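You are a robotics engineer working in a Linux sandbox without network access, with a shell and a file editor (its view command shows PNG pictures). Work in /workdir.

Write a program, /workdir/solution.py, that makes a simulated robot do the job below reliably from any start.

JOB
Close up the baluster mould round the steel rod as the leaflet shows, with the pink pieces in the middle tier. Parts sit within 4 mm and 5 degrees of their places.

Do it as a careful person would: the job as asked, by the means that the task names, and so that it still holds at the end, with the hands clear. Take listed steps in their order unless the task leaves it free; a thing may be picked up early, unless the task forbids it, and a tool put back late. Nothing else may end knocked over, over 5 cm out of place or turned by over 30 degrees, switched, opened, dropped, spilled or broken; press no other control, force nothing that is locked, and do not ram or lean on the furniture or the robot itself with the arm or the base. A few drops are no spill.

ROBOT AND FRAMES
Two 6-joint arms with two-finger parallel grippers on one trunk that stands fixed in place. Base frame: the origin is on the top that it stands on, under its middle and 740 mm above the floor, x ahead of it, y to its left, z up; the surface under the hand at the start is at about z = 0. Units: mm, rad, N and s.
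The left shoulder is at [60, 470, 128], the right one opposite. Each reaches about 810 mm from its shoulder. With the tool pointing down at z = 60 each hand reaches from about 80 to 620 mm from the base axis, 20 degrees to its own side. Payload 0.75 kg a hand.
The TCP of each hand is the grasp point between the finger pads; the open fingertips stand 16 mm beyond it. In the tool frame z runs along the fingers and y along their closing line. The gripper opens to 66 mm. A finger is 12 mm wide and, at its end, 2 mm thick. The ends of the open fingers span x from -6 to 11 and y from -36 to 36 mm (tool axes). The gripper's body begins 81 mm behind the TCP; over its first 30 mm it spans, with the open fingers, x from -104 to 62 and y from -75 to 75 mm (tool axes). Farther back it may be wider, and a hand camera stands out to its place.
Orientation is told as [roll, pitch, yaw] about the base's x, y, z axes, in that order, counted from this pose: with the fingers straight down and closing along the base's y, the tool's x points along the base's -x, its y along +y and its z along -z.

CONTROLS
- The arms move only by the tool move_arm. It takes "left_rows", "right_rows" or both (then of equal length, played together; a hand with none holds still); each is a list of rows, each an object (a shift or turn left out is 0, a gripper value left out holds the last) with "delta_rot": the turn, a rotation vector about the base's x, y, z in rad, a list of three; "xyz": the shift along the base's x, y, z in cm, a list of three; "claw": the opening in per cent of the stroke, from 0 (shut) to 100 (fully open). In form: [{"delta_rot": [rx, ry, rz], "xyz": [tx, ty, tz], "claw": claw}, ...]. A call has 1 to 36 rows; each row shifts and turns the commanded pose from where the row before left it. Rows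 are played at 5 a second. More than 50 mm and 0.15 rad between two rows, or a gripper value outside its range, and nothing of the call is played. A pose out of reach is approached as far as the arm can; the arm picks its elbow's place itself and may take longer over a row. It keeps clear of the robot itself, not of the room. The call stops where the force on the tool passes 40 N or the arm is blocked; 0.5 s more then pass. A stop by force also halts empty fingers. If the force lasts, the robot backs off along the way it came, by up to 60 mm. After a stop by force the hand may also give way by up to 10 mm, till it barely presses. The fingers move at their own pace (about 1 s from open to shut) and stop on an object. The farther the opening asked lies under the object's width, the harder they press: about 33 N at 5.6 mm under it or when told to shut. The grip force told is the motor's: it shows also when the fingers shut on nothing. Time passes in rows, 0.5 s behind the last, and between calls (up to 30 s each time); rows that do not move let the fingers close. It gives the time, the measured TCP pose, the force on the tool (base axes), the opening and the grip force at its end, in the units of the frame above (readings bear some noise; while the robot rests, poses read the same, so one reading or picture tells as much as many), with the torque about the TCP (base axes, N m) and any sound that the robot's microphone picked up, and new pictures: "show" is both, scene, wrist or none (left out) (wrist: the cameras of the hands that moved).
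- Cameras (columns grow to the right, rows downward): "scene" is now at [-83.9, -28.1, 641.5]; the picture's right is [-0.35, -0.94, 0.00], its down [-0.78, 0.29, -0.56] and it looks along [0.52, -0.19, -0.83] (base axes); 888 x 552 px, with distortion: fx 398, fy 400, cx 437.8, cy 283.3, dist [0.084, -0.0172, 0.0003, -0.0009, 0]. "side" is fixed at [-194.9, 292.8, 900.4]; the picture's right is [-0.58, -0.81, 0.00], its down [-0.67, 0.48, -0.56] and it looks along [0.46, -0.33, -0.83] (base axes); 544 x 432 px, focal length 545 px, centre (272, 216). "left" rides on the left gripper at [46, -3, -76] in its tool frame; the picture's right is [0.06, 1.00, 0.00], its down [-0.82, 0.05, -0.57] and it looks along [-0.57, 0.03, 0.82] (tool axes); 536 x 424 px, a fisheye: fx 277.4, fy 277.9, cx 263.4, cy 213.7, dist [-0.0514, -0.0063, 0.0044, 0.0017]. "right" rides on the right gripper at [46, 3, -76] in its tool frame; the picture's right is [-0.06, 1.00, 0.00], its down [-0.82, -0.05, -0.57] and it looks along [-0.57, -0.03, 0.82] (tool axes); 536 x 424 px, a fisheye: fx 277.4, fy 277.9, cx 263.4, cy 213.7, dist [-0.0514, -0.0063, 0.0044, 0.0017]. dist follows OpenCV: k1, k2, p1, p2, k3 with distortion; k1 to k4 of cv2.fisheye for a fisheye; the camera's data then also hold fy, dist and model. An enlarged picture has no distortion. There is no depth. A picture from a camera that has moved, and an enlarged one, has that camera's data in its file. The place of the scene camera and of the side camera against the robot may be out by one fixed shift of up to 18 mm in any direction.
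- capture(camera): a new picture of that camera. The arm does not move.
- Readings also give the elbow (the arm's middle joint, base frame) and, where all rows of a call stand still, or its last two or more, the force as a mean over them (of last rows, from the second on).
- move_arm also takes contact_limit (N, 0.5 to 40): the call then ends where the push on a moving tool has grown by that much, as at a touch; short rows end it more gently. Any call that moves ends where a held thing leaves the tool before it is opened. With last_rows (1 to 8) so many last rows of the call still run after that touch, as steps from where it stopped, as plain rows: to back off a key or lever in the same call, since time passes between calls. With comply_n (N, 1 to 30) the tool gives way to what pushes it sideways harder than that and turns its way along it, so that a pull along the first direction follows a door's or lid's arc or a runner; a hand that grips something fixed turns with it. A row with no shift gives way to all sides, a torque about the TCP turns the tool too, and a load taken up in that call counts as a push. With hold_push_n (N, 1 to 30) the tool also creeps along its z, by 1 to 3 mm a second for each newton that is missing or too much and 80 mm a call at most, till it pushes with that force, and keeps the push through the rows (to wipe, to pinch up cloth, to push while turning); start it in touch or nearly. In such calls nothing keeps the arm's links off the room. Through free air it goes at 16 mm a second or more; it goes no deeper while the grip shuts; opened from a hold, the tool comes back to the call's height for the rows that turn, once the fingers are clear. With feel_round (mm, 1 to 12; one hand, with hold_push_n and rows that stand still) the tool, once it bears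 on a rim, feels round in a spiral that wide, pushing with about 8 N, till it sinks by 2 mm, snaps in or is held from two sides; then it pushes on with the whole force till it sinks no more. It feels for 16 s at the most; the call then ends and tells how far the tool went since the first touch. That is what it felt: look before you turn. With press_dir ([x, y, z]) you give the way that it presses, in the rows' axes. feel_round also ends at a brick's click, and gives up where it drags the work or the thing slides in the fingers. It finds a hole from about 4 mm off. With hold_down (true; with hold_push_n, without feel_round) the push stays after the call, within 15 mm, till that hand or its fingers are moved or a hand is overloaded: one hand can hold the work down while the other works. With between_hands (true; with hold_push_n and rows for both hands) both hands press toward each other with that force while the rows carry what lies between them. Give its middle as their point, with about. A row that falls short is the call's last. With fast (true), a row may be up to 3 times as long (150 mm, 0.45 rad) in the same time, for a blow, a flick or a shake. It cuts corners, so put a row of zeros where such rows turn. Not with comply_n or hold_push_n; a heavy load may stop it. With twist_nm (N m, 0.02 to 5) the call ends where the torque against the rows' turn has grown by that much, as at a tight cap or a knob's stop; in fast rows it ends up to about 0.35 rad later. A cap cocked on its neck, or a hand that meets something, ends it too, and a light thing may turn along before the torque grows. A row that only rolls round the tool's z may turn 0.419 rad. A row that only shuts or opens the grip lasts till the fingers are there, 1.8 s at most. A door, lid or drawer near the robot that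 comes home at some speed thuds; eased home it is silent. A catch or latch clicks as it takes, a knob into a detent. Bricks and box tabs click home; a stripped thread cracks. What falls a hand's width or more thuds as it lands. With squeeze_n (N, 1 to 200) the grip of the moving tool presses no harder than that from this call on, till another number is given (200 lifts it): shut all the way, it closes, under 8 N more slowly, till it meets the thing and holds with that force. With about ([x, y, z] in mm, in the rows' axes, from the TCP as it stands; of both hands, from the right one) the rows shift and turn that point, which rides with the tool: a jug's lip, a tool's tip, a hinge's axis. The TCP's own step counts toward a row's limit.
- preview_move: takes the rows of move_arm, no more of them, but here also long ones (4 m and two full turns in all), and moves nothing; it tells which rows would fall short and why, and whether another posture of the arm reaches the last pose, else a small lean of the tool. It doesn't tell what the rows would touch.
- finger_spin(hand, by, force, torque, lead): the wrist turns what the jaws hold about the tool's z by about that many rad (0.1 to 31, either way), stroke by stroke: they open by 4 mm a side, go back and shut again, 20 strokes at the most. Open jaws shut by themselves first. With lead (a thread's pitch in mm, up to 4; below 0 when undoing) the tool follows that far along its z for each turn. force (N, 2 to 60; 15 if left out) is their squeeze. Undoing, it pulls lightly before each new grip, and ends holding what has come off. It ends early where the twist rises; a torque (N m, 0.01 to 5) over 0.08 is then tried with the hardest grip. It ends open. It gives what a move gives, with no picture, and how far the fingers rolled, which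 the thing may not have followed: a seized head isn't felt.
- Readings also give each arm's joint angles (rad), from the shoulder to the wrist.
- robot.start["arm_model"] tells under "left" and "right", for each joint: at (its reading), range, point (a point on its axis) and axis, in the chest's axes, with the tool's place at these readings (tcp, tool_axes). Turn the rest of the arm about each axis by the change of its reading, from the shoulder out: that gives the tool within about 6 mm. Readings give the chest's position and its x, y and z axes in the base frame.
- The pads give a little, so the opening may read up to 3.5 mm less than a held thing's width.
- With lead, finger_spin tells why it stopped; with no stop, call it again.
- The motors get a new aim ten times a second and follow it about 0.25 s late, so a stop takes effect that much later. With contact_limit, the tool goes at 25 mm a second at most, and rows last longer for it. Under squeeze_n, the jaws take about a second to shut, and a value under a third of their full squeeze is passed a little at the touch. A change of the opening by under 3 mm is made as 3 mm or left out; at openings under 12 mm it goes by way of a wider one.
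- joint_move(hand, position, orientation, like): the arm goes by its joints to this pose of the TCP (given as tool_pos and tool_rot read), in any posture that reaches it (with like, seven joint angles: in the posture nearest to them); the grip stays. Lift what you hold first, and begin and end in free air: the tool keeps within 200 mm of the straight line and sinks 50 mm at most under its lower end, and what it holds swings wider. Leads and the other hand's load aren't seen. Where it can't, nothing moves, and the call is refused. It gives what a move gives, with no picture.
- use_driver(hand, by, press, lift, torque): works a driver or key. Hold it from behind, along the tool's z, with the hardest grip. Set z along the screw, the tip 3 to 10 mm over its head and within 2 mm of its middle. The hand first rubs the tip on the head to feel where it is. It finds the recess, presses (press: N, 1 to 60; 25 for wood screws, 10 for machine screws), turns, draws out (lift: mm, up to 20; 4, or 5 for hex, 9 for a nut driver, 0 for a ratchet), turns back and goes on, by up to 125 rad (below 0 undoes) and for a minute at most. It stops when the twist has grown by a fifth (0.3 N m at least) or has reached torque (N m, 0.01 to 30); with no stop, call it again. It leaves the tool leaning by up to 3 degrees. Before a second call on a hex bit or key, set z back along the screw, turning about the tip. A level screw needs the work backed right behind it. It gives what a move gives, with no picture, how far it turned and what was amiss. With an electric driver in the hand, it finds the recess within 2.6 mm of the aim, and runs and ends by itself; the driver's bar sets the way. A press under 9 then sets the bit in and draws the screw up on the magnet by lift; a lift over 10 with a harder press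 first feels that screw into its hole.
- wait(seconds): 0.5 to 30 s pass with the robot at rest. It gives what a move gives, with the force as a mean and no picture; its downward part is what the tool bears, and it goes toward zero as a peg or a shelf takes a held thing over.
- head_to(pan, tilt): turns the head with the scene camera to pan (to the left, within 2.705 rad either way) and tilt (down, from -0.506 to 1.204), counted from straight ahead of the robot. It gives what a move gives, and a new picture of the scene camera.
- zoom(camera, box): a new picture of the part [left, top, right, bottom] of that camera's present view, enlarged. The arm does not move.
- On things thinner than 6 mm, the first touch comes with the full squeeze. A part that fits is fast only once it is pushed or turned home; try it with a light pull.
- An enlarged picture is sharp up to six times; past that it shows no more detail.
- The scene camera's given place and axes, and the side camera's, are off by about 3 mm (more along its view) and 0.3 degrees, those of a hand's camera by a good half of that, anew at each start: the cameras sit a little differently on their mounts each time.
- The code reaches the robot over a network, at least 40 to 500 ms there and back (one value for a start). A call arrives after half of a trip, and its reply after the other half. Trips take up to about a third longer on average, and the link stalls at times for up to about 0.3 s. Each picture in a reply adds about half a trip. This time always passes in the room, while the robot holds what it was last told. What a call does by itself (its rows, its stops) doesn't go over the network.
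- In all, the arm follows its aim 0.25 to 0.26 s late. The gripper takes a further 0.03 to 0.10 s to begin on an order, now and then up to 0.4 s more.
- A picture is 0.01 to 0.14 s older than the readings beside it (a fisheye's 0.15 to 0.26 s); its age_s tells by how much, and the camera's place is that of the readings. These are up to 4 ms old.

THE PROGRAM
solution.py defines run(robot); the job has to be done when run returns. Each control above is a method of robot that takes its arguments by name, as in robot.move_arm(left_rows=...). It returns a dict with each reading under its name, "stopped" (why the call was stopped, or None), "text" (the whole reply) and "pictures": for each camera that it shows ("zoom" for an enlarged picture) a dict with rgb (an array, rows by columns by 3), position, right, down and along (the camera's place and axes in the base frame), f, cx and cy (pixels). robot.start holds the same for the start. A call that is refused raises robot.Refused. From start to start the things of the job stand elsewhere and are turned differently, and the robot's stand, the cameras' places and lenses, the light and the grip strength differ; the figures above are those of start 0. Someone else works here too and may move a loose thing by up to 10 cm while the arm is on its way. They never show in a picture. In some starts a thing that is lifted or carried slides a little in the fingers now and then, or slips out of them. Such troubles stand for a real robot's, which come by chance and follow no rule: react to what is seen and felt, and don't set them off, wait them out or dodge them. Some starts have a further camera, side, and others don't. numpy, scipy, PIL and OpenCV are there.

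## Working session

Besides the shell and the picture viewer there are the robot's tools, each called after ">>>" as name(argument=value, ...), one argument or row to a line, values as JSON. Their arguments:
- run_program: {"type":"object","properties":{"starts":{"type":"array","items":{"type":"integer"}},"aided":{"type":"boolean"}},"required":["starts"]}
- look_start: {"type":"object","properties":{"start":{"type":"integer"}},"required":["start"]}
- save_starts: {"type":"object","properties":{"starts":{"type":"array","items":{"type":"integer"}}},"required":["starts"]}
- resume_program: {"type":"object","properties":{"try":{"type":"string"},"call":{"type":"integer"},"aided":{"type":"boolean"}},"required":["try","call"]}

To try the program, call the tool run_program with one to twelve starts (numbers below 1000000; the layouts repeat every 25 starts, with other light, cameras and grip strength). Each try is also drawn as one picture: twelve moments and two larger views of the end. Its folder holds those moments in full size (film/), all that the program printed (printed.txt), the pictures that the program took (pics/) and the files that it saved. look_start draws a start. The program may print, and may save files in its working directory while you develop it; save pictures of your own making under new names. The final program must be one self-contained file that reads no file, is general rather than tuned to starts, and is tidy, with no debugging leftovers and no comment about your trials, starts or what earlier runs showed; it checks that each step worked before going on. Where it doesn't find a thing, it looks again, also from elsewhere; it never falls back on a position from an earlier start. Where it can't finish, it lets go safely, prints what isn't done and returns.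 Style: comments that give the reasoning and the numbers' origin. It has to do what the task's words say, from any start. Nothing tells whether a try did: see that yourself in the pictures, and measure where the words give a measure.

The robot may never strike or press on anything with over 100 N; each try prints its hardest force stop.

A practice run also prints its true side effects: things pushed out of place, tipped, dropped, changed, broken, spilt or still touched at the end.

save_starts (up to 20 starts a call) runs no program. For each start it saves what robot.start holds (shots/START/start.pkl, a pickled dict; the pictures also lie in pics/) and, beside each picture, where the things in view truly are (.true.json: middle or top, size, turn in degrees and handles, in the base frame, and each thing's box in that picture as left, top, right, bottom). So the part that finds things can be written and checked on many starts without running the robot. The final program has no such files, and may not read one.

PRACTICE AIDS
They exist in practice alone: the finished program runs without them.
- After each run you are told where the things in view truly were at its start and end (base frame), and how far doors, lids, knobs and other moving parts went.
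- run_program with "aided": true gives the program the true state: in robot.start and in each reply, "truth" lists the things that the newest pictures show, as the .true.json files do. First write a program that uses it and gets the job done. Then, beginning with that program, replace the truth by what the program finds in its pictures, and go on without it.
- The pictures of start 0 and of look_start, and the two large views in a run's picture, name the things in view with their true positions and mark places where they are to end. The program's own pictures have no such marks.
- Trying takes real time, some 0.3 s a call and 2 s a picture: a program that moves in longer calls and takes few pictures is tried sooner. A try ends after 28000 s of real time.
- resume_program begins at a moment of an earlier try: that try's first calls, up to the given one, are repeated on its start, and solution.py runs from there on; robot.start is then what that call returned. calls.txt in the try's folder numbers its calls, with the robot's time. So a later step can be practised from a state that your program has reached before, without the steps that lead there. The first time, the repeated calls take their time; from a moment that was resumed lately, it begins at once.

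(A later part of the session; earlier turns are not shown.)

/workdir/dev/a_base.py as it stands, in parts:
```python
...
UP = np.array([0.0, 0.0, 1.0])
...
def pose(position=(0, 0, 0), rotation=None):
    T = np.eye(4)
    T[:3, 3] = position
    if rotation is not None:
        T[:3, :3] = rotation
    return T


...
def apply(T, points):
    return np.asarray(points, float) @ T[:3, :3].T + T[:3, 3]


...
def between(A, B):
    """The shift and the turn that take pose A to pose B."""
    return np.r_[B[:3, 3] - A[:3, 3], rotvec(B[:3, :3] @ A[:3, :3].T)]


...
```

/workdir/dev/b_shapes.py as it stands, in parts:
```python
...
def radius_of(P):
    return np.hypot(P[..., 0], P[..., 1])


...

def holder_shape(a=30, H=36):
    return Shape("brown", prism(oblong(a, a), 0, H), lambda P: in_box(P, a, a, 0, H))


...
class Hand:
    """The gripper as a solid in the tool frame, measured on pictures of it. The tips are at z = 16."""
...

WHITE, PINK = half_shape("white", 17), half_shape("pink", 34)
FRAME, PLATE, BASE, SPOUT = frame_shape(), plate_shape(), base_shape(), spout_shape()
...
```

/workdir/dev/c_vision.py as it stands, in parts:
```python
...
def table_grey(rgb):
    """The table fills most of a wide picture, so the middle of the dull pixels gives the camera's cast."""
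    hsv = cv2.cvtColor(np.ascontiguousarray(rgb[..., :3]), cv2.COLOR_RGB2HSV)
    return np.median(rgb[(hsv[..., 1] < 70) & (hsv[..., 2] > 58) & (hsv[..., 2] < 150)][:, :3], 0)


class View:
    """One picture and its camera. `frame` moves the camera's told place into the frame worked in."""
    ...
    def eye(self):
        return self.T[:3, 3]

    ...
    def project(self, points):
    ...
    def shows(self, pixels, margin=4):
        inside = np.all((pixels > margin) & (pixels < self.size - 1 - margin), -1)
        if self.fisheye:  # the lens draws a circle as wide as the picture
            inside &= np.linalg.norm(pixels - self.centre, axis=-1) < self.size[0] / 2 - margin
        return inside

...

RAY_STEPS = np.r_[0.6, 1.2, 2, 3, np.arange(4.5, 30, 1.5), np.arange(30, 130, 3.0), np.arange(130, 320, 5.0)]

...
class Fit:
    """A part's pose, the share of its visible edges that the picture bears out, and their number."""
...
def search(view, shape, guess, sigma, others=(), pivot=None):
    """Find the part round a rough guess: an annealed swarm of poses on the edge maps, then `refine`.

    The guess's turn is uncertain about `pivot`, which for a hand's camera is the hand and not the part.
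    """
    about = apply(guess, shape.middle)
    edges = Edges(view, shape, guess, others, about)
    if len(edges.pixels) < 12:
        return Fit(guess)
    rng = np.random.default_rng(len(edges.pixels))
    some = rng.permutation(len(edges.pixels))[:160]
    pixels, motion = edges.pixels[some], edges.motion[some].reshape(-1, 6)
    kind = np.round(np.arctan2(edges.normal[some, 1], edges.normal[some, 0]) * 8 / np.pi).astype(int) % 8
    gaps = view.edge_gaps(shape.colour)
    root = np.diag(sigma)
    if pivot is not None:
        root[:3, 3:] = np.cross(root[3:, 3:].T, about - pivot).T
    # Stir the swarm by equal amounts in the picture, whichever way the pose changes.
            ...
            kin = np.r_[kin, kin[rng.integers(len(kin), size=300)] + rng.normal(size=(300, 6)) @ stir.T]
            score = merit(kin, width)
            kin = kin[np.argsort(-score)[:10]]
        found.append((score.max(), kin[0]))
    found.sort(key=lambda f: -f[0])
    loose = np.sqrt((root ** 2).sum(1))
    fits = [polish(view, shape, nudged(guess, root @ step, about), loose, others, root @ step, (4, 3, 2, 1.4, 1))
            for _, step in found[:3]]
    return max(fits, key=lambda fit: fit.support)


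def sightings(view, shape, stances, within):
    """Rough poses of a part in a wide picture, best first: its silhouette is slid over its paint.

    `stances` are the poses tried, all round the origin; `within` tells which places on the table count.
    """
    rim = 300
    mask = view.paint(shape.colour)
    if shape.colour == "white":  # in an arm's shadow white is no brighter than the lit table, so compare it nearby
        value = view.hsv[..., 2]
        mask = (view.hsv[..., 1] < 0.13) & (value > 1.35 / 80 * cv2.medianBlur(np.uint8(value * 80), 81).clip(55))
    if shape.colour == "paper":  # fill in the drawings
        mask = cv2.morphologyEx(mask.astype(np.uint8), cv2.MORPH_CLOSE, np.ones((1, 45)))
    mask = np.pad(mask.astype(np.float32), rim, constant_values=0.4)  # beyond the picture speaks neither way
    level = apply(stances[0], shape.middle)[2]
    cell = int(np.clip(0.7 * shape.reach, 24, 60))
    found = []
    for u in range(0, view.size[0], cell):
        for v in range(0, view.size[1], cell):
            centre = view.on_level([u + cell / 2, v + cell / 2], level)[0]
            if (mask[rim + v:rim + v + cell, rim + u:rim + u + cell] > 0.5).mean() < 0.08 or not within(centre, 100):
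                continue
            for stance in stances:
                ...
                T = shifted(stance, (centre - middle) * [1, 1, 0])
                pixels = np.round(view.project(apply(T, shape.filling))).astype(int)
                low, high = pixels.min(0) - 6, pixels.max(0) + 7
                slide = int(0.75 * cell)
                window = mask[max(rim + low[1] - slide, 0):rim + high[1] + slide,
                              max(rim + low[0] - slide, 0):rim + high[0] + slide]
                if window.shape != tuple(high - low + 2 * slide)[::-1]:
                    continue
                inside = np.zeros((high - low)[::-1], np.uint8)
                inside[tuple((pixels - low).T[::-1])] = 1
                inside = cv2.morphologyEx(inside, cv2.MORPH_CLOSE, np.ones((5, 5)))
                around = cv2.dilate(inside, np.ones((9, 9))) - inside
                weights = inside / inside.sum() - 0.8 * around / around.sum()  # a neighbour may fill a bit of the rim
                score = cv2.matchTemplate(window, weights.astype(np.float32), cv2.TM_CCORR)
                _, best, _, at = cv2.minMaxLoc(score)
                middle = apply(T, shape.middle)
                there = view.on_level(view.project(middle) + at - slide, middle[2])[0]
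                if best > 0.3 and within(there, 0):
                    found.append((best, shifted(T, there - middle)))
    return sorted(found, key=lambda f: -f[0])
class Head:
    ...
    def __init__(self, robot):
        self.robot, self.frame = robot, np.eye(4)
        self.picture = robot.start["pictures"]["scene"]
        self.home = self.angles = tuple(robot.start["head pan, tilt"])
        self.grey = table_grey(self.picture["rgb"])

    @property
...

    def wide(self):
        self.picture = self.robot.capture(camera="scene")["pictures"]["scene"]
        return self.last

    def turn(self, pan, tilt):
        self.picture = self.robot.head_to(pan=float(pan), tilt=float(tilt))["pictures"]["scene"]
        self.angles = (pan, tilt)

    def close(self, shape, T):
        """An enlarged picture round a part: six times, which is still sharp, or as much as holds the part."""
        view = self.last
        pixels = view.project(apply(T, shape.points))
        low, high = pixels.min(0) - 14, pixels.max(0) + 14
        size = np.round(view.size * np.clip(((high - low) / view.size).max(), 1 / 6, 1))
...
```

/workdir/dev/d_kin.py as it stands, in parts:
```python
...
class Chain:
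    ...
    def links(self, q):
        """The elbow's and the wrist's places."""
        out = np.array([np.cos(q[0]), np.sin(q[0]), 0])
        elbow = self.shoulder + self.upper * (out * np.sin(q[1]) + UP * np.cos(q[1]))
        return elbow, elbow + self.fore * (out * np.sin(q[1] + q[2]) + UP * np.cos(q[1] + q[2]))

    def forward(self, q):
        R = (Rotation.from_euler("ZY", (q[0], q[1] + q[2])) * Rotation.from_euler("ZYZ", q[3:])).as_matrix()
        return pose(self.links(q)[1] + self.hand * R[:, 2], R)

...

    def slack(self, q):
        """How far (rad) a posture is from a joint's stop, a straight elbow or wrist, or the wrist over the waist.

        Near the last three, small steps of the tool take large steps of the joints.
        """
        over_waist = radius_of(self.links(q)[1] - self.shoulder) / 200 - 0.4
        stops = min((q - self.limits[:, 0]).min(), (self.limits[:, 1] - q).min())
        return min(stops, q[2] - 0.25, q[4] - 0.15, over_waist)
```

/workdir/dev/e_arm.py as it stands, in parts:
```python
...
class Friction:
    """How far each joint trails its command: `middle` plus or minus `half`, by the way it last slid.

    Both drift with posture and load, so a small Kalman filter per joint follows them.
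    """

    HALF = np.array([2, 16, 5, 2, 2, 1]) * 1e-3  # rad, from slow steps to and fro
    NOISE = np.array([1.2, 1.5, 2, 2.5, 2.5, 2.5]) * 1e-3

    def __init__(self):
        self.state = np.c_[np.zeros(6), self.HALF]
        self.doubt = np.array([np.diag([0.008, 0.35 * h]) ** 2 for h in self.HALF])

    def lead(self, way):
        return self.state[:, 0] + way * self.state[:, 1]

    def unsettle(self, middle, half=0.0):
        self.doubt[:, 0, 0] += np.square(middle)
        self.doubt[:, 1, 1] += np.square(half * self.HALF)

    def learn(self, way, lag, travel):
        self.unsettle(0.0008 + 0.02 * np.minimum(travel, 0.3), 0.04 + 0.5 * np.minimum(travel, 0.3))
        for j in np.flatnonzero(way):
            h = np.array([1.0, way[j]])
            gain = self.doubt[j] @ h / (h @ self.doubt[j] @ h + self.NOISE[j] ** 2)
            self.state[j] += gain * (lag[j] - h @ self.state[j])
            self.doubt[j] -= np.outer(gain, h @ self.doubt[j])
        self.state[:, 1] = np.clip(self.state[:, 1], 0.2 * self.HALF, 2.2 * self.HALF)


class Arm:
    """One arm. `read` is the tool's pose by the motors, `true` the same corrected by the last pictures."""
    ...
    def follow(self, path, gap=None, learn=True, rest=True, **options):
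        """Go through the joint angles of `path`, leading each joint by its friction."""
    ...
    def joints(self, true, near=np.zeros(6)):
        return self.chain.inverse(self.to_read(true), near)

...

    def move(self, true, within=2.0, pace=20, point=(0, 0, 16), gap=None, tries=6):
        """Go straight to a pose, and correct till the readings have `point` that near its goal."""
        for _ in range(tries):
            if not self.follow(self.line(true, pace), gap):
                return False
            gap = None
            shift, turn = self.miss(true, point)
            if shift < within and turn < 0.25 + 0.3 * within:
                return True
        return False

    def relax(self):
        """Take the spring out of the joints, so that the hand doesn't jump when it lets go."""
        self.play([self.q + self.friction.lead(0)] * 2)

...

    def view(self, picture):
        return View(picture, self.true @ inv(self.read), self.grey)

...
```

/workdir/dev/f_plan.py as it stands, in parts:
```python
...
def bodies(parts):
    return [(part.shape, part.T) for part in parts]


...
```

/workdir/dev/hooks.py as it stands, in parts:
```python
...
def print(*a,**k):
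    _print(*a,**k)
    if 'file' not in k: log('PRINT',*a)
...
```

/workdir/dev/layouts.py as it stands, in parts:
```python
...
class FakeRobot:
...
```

```bash
cd /workdir && cat > /tmp/a.py <<'E'
exec(open('/workdir/dev/idlib.txt').read())
np.set_printoptions(precision=1,suppress=True,linewidth=220,formatter={'float':lambda v:f'{v:6.1f}'})
S=series('009_start4',4,'left')
q0=S[2]['q']; print(q0*1000,S[2]['qj']*1000); L=[0,1,3,4,5,6]
ch=Arm(FakeRobot(4),'left').chain
for s in S[2:24]:
    print(s['k'],s['rows'],((s['qj']-S[2]['qj'])[L]-(s['q']-q0))*1000, between(ch.forward(s['q']),ch.forward(s['qc']))*[1,1,1,1000,1000,1000])
r=recs('/workdir/runs/009_start4/rec.pkl')
print(r[5][2]); print(r[5][3]['text'])
E
python3 /tmp/a.py
```

```text
[-928.6  565.2 1264.7 -419.7  913.7 -2312.2] [ 929.0  370.0    0.0 1461.0  421.0  911.0 2311.0]
18 3 [   0.0    0.0    0.0    0.0    0.0    0.0] [   2.3   -2.2    3.6  -36.2  -10.0   -1.8]
19 1 [  -0.6   -0.6   -0.9   -9.8    0.9  -11.7] [   3.3   -2.9    2.8  -37.5  -11.2   -1.5]
20 1 [ -11.1   -0.6    0.2  -10.2    2.4  -41.3] [   2.8   -2.1    2.4  -33.3  -13.1   -0.2]
21 3 [ -11.3    0.7   -1.0  -11.5    4.3  -43.3] [   0.4   -3.5    1.4  -33.3   -9.4   -7.6]
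22 1 [ -10.7    1.0   -1.8  -13.8    2.6  -42.2] [   0.8   -3.9    2.5  -43.7   -9.4   -3.9]
23 1 [ -10.9   -0.3   -2.3   14.4    2.4  -52.6] [   1.6   -2.6    8.5  -48.8  -19.6   -3.4]
24 3 [ -20.6   -0.4   -1.1   13.1    1.6  -64.3] [   0.8   -0.9   13.6  -54.9  -24.9   -0.2]
25 1 [ -22.4   -0.5   -0.5    5.8    1.4  -65.1] [   1.3   -0.3   11.8  -53.0  -21.2    0.1]
26 1 [ -21.8   -1.1    0.4    7.8    3.1  -70.0] [  -0.2   -2.9    9.5  -49.5  -16.3   -5.0]
27 0 [ -19.6   -0.7   -1.0    8.4    1.3  -71.1] [  -0.3   -2.5    8.6  -47.4  -14.7   -4.2]
28 3 [ -17.5   -0.4   -0.7   14.8    3.0  -79.6] [  -0.7   -2.1    5.4  -40.6  -17.9   -6.3]
29 1 [ -13.7   -0.2   -1.1    9.7    3.4  -94.7] [  -1.2   -0.9    2.1  -32.8   -9.3   -4.9]
30 1 [ -11.0   -0.8   -0.9    7.8    2.4 -106.7] [  -2.3   -0.9   -2.9  -21.8   -3.3   -5.3]
31 3 [   9.8    0.9   -2.2  -22.0    3.5  -76.4] [  -1.4   -0.3   -3.5  -24.6   -0.8   -7.9]
32 1 [   6.3   -1.0    0.3  -15.5   -0.3  -79.1] [   0.7    0.9   -4.3  -21.5   -1.1    3.5]
33 1 [   6.6   -1.0   -1.3  -33.0    1.9  -67.2] [  -0.6   -0.4   -4.6  -22.3    1.3   -1.4]
34 3 [  17.1   -0.7   -0.5  -54.2    1.8  -41.3] [  -0.3   -2.9    0.5  -35.5   -4.5   -7.4]
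35 1 [  16.6    0.5   -0.4  -48.0    1.2  -47.3] [  -1.4   -1.0   -3.0  -23.8    0.7   -3.7]
36 1 [  16.5    1.1   -1.7  -58.1    2.5  -42.8] [  -1.5   -0.6    3.7  -34.9   -8.3   -0.4]
37 0 [  17.1    1.0   -0.2  -60.1    1.9  -41.3] [  -1.3   -0.8    4.1  -36.9   -8.2   -0.4]
38 3 [  15.5    0.1    0.1  -58.9    3.0  -47.2] [  -0.2   -1.1    0.9  -30.0   -9.8    1.8]
39 1 [  23.6    0.5   -0.8  -87.3    3.5  -36.1] [  -0.2   -4.0   11.5  -52.4  -21.5   -2.6]
{'left_rows': [{'xyz': [0.24416700267082092, 0.07160868258284694, 0.07866900230462193], 'delta_rot': [0.0033137652660401506, -0.009840696094891495, -0.00762948527963061]}]}
time_s: 30.3
left_tool_pos: [333.3, 2.1, 141.5]
left_tool_rot: [0.0, 0.548, 1.555]
left_ft_force: [-8.3, 10.9, -2.3]
left_torque: [0.06, 0.08, 0.01]
left_opening: 65.9
left_finger_force: 0.1
left_joint angles: [0.923, 0.374, 0.0, 1.445, 0.415, 0.918, 2.29]
left_elbow: [159.1, 338.0, 386.0]
right_tool_pos: [312.1, -469.3, 280.1]
right_tool_rot: [0.002, -0.012, 0.0]
right_ft_force: [1.1, 0.3, 0.9]
right_torque: [0.03, 0.07, -0.08]
right_opening: 65.9
right_finger_force: 0.0
right_joint angles: [0.002, -0.347, 0.0, 1.752, 0.002, 1.724, 0.002]
right_elbow: [14.1, -470.1, 429.8]
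left joints allow a turn about the tool's z of: [5.236, -0.698]
chest position: [0.0, -0.1, 128.0]
chest axes: [[1.0, 0.0, 0.0], [0.0, 1.0, 0.0], [0.0, 0.0, 1.0]]
head pan, tilt: [-0.035, 0.873]
```

```bash
cd /workdir && cat > /tmp/a.py <<'E'
exec(open('/workdir/dev/idlib.txt').read())
np.set_printoptions(precision=1,suppress=True,linewidth=220,formatter={'float':lambda v:f'{v:6.2f}'})
L=[0,1,3,4,5,6]; sg=np.array([-1,1,1,-1,1,-1])
for side in('left','right'):
  S=series('009_start4',4,side); ch=Arm(FakeRobot(4),side).chain
  # split into the two ident blocks
  blocks=[];cur=[]
  for s in S:
    if s['rows']>3:
        if len(cur)>30: blocks.append(cur)
        cur=[]
    else: cur.append(s)
  if len(cur)>30: blocks.append(cur)
  for B in blocks:
    B=[s for s in B if s['rows']][4:]
    qj=np.array([s['qj'][L]*sg for s in B]); q=np.array([s['q'] for s in B]); qj-= (qj-q).mean(0); qc=np.array([s['qc'] for s in B])
    print(side,q[0],'noise',(qj-q).std(0)*1000)
    lag=(qc-qj)*1000; way=np.sign(np.diff(qj,axis=0)); mv=abs(np.diff(qj,axis=0))>.0025; lag=lag[1:]; dc=np.diff(qc,axis=0)*1000
    for j in range(6):
        m=mv[:,j]; A=np.c_[np.ones(m.sum()),way[m,j]]; c=np.linalg.lstsq(A,lag[m,j],rcond=None)[0]; r=lag[m,j]-A@c
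        o=[k for k in range(6) if k!=j]
        A2=np.c_[A,lag[m][:,o]]; c2=np.linalg.lstsq(A2,lag[m,j],rcond=None)[0]; r2=lag[m,j]-A2@c2
        A3=np.c_[A,dc[m]]; c3=np.linalg.lstsq(A3,lag[m,j],rcond=None)[0]; r3=lag[m,j]-A3@c3
        print(' j',j,m.sum(),c,f'{r.std():.1f} |',c2[1:],f'{r2.std():.1f} | {r3.std():.1f}')
E
python3 /tmp/a.py
```

```text
left [ -0.92   0.58   1.22  -0.41   0.92  -2.29] noise [  0.69   0.82   1.12   1.12   1.31   1.17]
 j 0 8 [  3.79   1.56] 1.1 | [  0.94  -0.02   0.25  -0.73   0.14  -0.47] 0.2 | 0.0
 j 1 14 [-23.80  18.66] 2.4 | [ 18.32  -0.67   0.09  -0.10   0.34  -0.23] 1.8 | 2.1
 j 2 18 [ 26.61   3.79] 3.9 | [  6.74   0.10  -0.03  -0.28  -0.82   0.25] 2.5 | 3.4
 j 3 21 [-35.02  -0.57] 3.7 | [ -0.67  -0.47  -0.01  -0.17   0.09  -0.43] 2.5 | 2.7
 j 4 25 [-38.82   1.13] 3.2 | [  2.52   0.10   0.16   0.15   0.10   0.05] 2.2 | 1.7
 j 5 18 [ 34.52   0.94] 4.9 | [  0.81  -1.03  -0.05  -0.03  -1.14  -0.03] 3.0 | 3.1
left [ -0.45  -0.07   2.01  -0.54   1.04  -1.76] noise [  0.87   0.82   0.91   0.77   1.05   1.29]
 j 0 14 [ 15.18  -0.57] 2.3 | [  1.48   0.09   0.21  -0.17   0.15   0.36] 1.4 | 1.8
 j 1 22 [ -4.38  12.85] 2.0 | [ 13.11   0.01   0.13   0.23   0.28  -0.03] 1.4 | 1.6
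 j 2 22 [ 17.50   7.03] 1.7 | [  7.37   0.40  -0.03  -0.08  -0.09  -0.10] 1.4 | 1.4
 j 3 17 [-33.03   0.62] 2.8 | [  0.77  -0.34   0.07   0.10  -0.08  -0.25] 1.7 | 1.6
 j 4 16 [-19.97   2.48] 2.1 | [  3.68   0.62   0.01   0.03   0.24  -0.31] 1.5 | 1.9
 j 5 26 [ 42.91  -0.74] 3.8 | [  0.47   0.57  -0.06   0.07  -0.44  -0.01] 2.9 | 3.4
right [  0.93   0.56   1.26   0.46   0.87  -0.84] noise [ 14.65   0.83   0.90  49.25   1.33  28.05]
 j 0 11 [  2.44  -3.33] 13.9 | [ -3.30   0.37   2.09  -0.69  -0.39  -1.03] 5.0 | 6.7
 j 1 14 [-14.79  18.00] 1.9 | [ 16.78  -0.03  -0.01  -0.05   0.37   0.00] 1.3 | 0.9
 j 2 18 [ -8.74   2.09] 3.2 | [  3.30  -0.07   0.08   0.01  -0.69   0.06] 1.6 | 1.5
 j 3 21 [ -5.14  -1.36] 47.4 | [  6.68  -0.76  -1.85   3.44   2.87  -0.71] 12.7 | 37.6
 j 4 22 [  1.34   2.14] 2.8 | [  1.45  -0.01   0.21  -0.51   0.12   0.12] 1.9 | 1.9
 j 5 21 [ 10.96 -10.64] 25.6 | [ -7.76   0.17  -0.28   2.23  -0.53   2.36] 7.6 | 20.4
right [  0.41  -0.06   2.00   0.58   1.07  -1.39] noise [ 23.14   0.85   0.93  53.25   0.89  27.62]
 j 0 16 [  8.97 -17.52] 20.0 | [-19.11   0.20   0.82  -0.34   1.98   0.56] 14.8 | 15.1
 j 1 24 [ -2.83  12.54] 3.4 | [ 13.02   0.00  -0.16   0.03  -0.11   0.02] 2.6 | 2.7
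 j 2 23 [  1.48   4.49] 2.8 | [  8.27   0.08   0.00  -0.02  -0.47  -0.03] 1.5 | 2.2
 j 3 17 [ -4.26 -19.05] 52.2 | [-28.85  -0.82  -0.28  -2.29   2.84   1.56] 19.3 | 38.5
 j 4 25 [-14.77   2.22] 2.7 | [  2.41  -0.04   0.04   0.13  -0.01   0.06] 2.0 | 2.3
 j 5 23 [ 15.33  -8.77] 23.8 | [ -7.52   0.29   0.53  -0.16   0.44   0.73] 11.0 | 20.9
```

```bash
cd /workdir && rm -rf dev_old && cp -r dev dev_old && python3 - <<'E'
import re
def sub(path,old,new,count=1):
    s=open(path).read(); assert old in s,(path,old); open(path,'w').write(s.replace(old,new,count))
b='dev/b_shapes.py'
sub(b,'def holder_shape(a=30, H=36):','def holder_shape(a=29.75, H=35.7):')
sub(b,'''WHITE, PINK = half''','''class Forearm:
    """What the forearm hides: a bar along z, from the wrist to the elbow."""

    middle, reach = np.array([0.0, 0.0, 140.0]), 180.0

    @staticmethod
    def solid(P):
        return radius_of(P) < 36


WHITE, PINK = half''')
c='dev/c_vision.py'
sub(c,"np.arange(130, 320, 5.0)]","np.arange(130, 250, 6.0),\n                  np.arange(250, 560, 20.0)]")
sub(c,'''    """Find the part round a rough guess: an annealed swarm of poses on the edge maps, then `refine`.
''','''    """Fits of the part round a rough guess, best first: an annealed swarm of poses on the edge maps, then `refine`.
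''')
sub(c,"        return Fit(guess)\n","        return [Fit(guess)]\n")
sub(c,"    return max(fits, key=lambda fit: fit.support)\n","    return sorted(fits, key=lambda fit: -fit.support)\n")
sub(c,'''def sightings(view, shape, stances, within):''','''def silhouette(pixels, size):
    """The patch that these closely set pixels cover."""
    patch = np.zeros(size[::-1], np.uint8)
    patch[tuple(pixels[np.all((pixels >= 0) & (pixels < size), 1)].T[::-1])] = 1
    return cv2.morphologyEx(patch, cv2.MORPH_CLOSE, np.ones((5, 5)))


def sightings(view, shape, stances, within, known=()):''')
sub(c,'''`within` tells which places on the table count.
''','''`within` tells which places on the table count.
    What the `known` bodies cover is left out.
''')
sub(c,'''    mask = np.pad(mask.astype(np.float32), rim, constant_values=0.4)  # beyond the picture speaks neither way
''','''    mask = np.pad(mask.astype(np.float32), rim, constant_values=0.4)  # what can't be seen speaks neither way
    for other, T in known:
        pixels = np.round(view.project(apply(T, other.filling))).astype(int) + rim
        mask[silhouette(pixels, view.size + 2 * rim) > 0] = 0.25
''')
sub(c,'''                inside = np.zeros((high - low)[::-1], np.uint8)
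                inside[tuple((pixels - low).T[::-1])] = 1
                inside = cv2.morphologyEx(inside, cv2.MORPH_CLOSE, np.ones((5, 5)))
''','''                inside = silhouette(pixels - low, high - low)
''')
sub(c,'''        self.picture = robot.start["pictures"]["scene"]
        self.home = self.angles = tuple(robot.start["head pan, tilt"])
        self.grey = table_grey(self.picture["rgb"])
''','''        self.picture = self.first = robot.start["pictures"]["scene"]
        self.home = self.angles = tuple(robot.start["head pan, tilt"])
        self.grey = table_grey(self.picture["rgb"])
''')
sub(c,'''    def wide(self):
        self.picture = self.robot.capture(camera="scene")["pictures"]["scene"]
        return self.last

    def turn(self, pan, tilt):
        self.picture = self.robot.head_to(pan=float(pan), tilt=float(tilt))["pictures"]["scene"]
        self.angles = (pan, tilt)

    def close(self, shape, T):
        """An enlarged picture round a part: six times, which is still sharp, or as much as holds the part."""
        view = self.last
        pixels = view.project(apply(T, shape.points))
''','''    def wide(self, angles):
        """A new picture with the head at this pan and tilt."""
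        if angles == self.angles:
            reply = self.robot.capture(camera="scene")
        else:
            reply = self.robot.head_to(pan=float(angles[0]), tilt=float(angles[1]))
        self.picture, self.angles = reply["pictures"]["scene"], angles
        return self.last

    def face(self, part):
        """Have a part in view, if possible with the head as it was when `frame` was measured."""
        view, angles = View(self.first, self.frame), self.home
        if view.shows(view.project(apply(part.T, part.shape.points))).mean() < 0.8:
            toward = part.middle - view.eye
            angles = (np.arctan2(toward[1], toward[0]), min(np.arctan2(-toward[2], radius_of(toward)), 1.2))
        if angles != self.angles:
            self.wide(angles)

    def close(self, *bodies):
        """An enlarged picture round some parts: six times, which is still sharp, or as much as holds them."""
        view = self.last
        pixels = view.project(np.concatenate([apply(T, shape.points) for shape, T in bodies]))
''')
d='dev/d_kin.py'
sub(d,'''    def slack(self, q):''','''    def swaying(self, q, point):
        """Joint steps that shift a point of the tool frame by 1 mm along x and y, with little turn or lift.

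        Shoulder and elbow are left out: their friction swallows small steps.
        """
        nimble = np.eye(6)[[0, 3, 4, 5]]
        here, *there = (self.forward(q + 1e-4 * step) @ pose(point) for step in [0, *nimble])
        motion = np.array([between(here, T) for T in there]).T / 1e-4 * np.array([1, 1, 0.15, 20, 20, 60])[:, None]
        return np.linalg.pinv(motion)[:, :2].T @ nimble

    def slack(self, q):''')
e='dev/e_arm.py'
sub(e,"HALF = np.array([2, 16, 5, 2, 2, 1]) * 1e-3","HALF = np.array([2, 15, 6, 1, 2, 1]) * 1e-3")
sub(e,"NOISE = np.array([1.2, 1.5, 2, 2.5, 2.5, 2.5]) * 1e-3","NOISE = np.array([1.5, 2, 2.2, 3, 2.5, 3.5]) * 1e-3")
sub(e,'''    def relax(self):''','''    def wriggle(self, true, sway, point):
        """Go to a pose while `point` circles twice, up to `sway` mm wide. A circle takes 1.6 s, which the arm follows."""
        share = np.arange(1, 19) / 18
        angle = 4.5 * np.pi * share
        circle = sway * np.minimum(1, 5 * np.minimum(share, 1 - share)) * np.array([np.cos(angle), np.sin(angle)])
        path = self.q + np.minimum(1, 1.8 * share)[:, None] * (self.joints(true, self.q) - self.q)
        return self.follow(path + circle.T @ self.chain.swaying(self.q, point), learn=False)

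    def relax(self):''')
sub(e,'''    def view(self, picture):''','''    def bodies(self, hand, opening):
        """The hand at this pose and its forearm, as things that hide others."""
        elbow, wrist = self.chain.links(self.joints(hand))
        turn = Rotation.align_vectors([elbow - wrist], [UP])[0].as_matrix()
        return [(Hand(opening), hand), (Forearm, pose(wrist, turn))]

    def view(self, picture):''')
sub(e,"gap=None, tries=6):","gap=None, tries=3):")
sub(e,"if shift < within and turn < 0.25 + 0.3 * within:","if shift < within and turn < 0.3 + 0.3 * within:")
E
python3 -c "
import scipy,warnings; print(scipy.__version__)
from scipy.spatial.transform import Rotation
print(Rotation.align_vectors([[1,2,3.]],[[0,0,1.]])[0].as_matrix())"
```

```text
1.16.1
[[ 0.96035675 -0.07928651  0.26726124]
 [-0.07928651  0.84142698  0.53452248]
 [-0.26726124 -0.53452248  0.80178373]]
```

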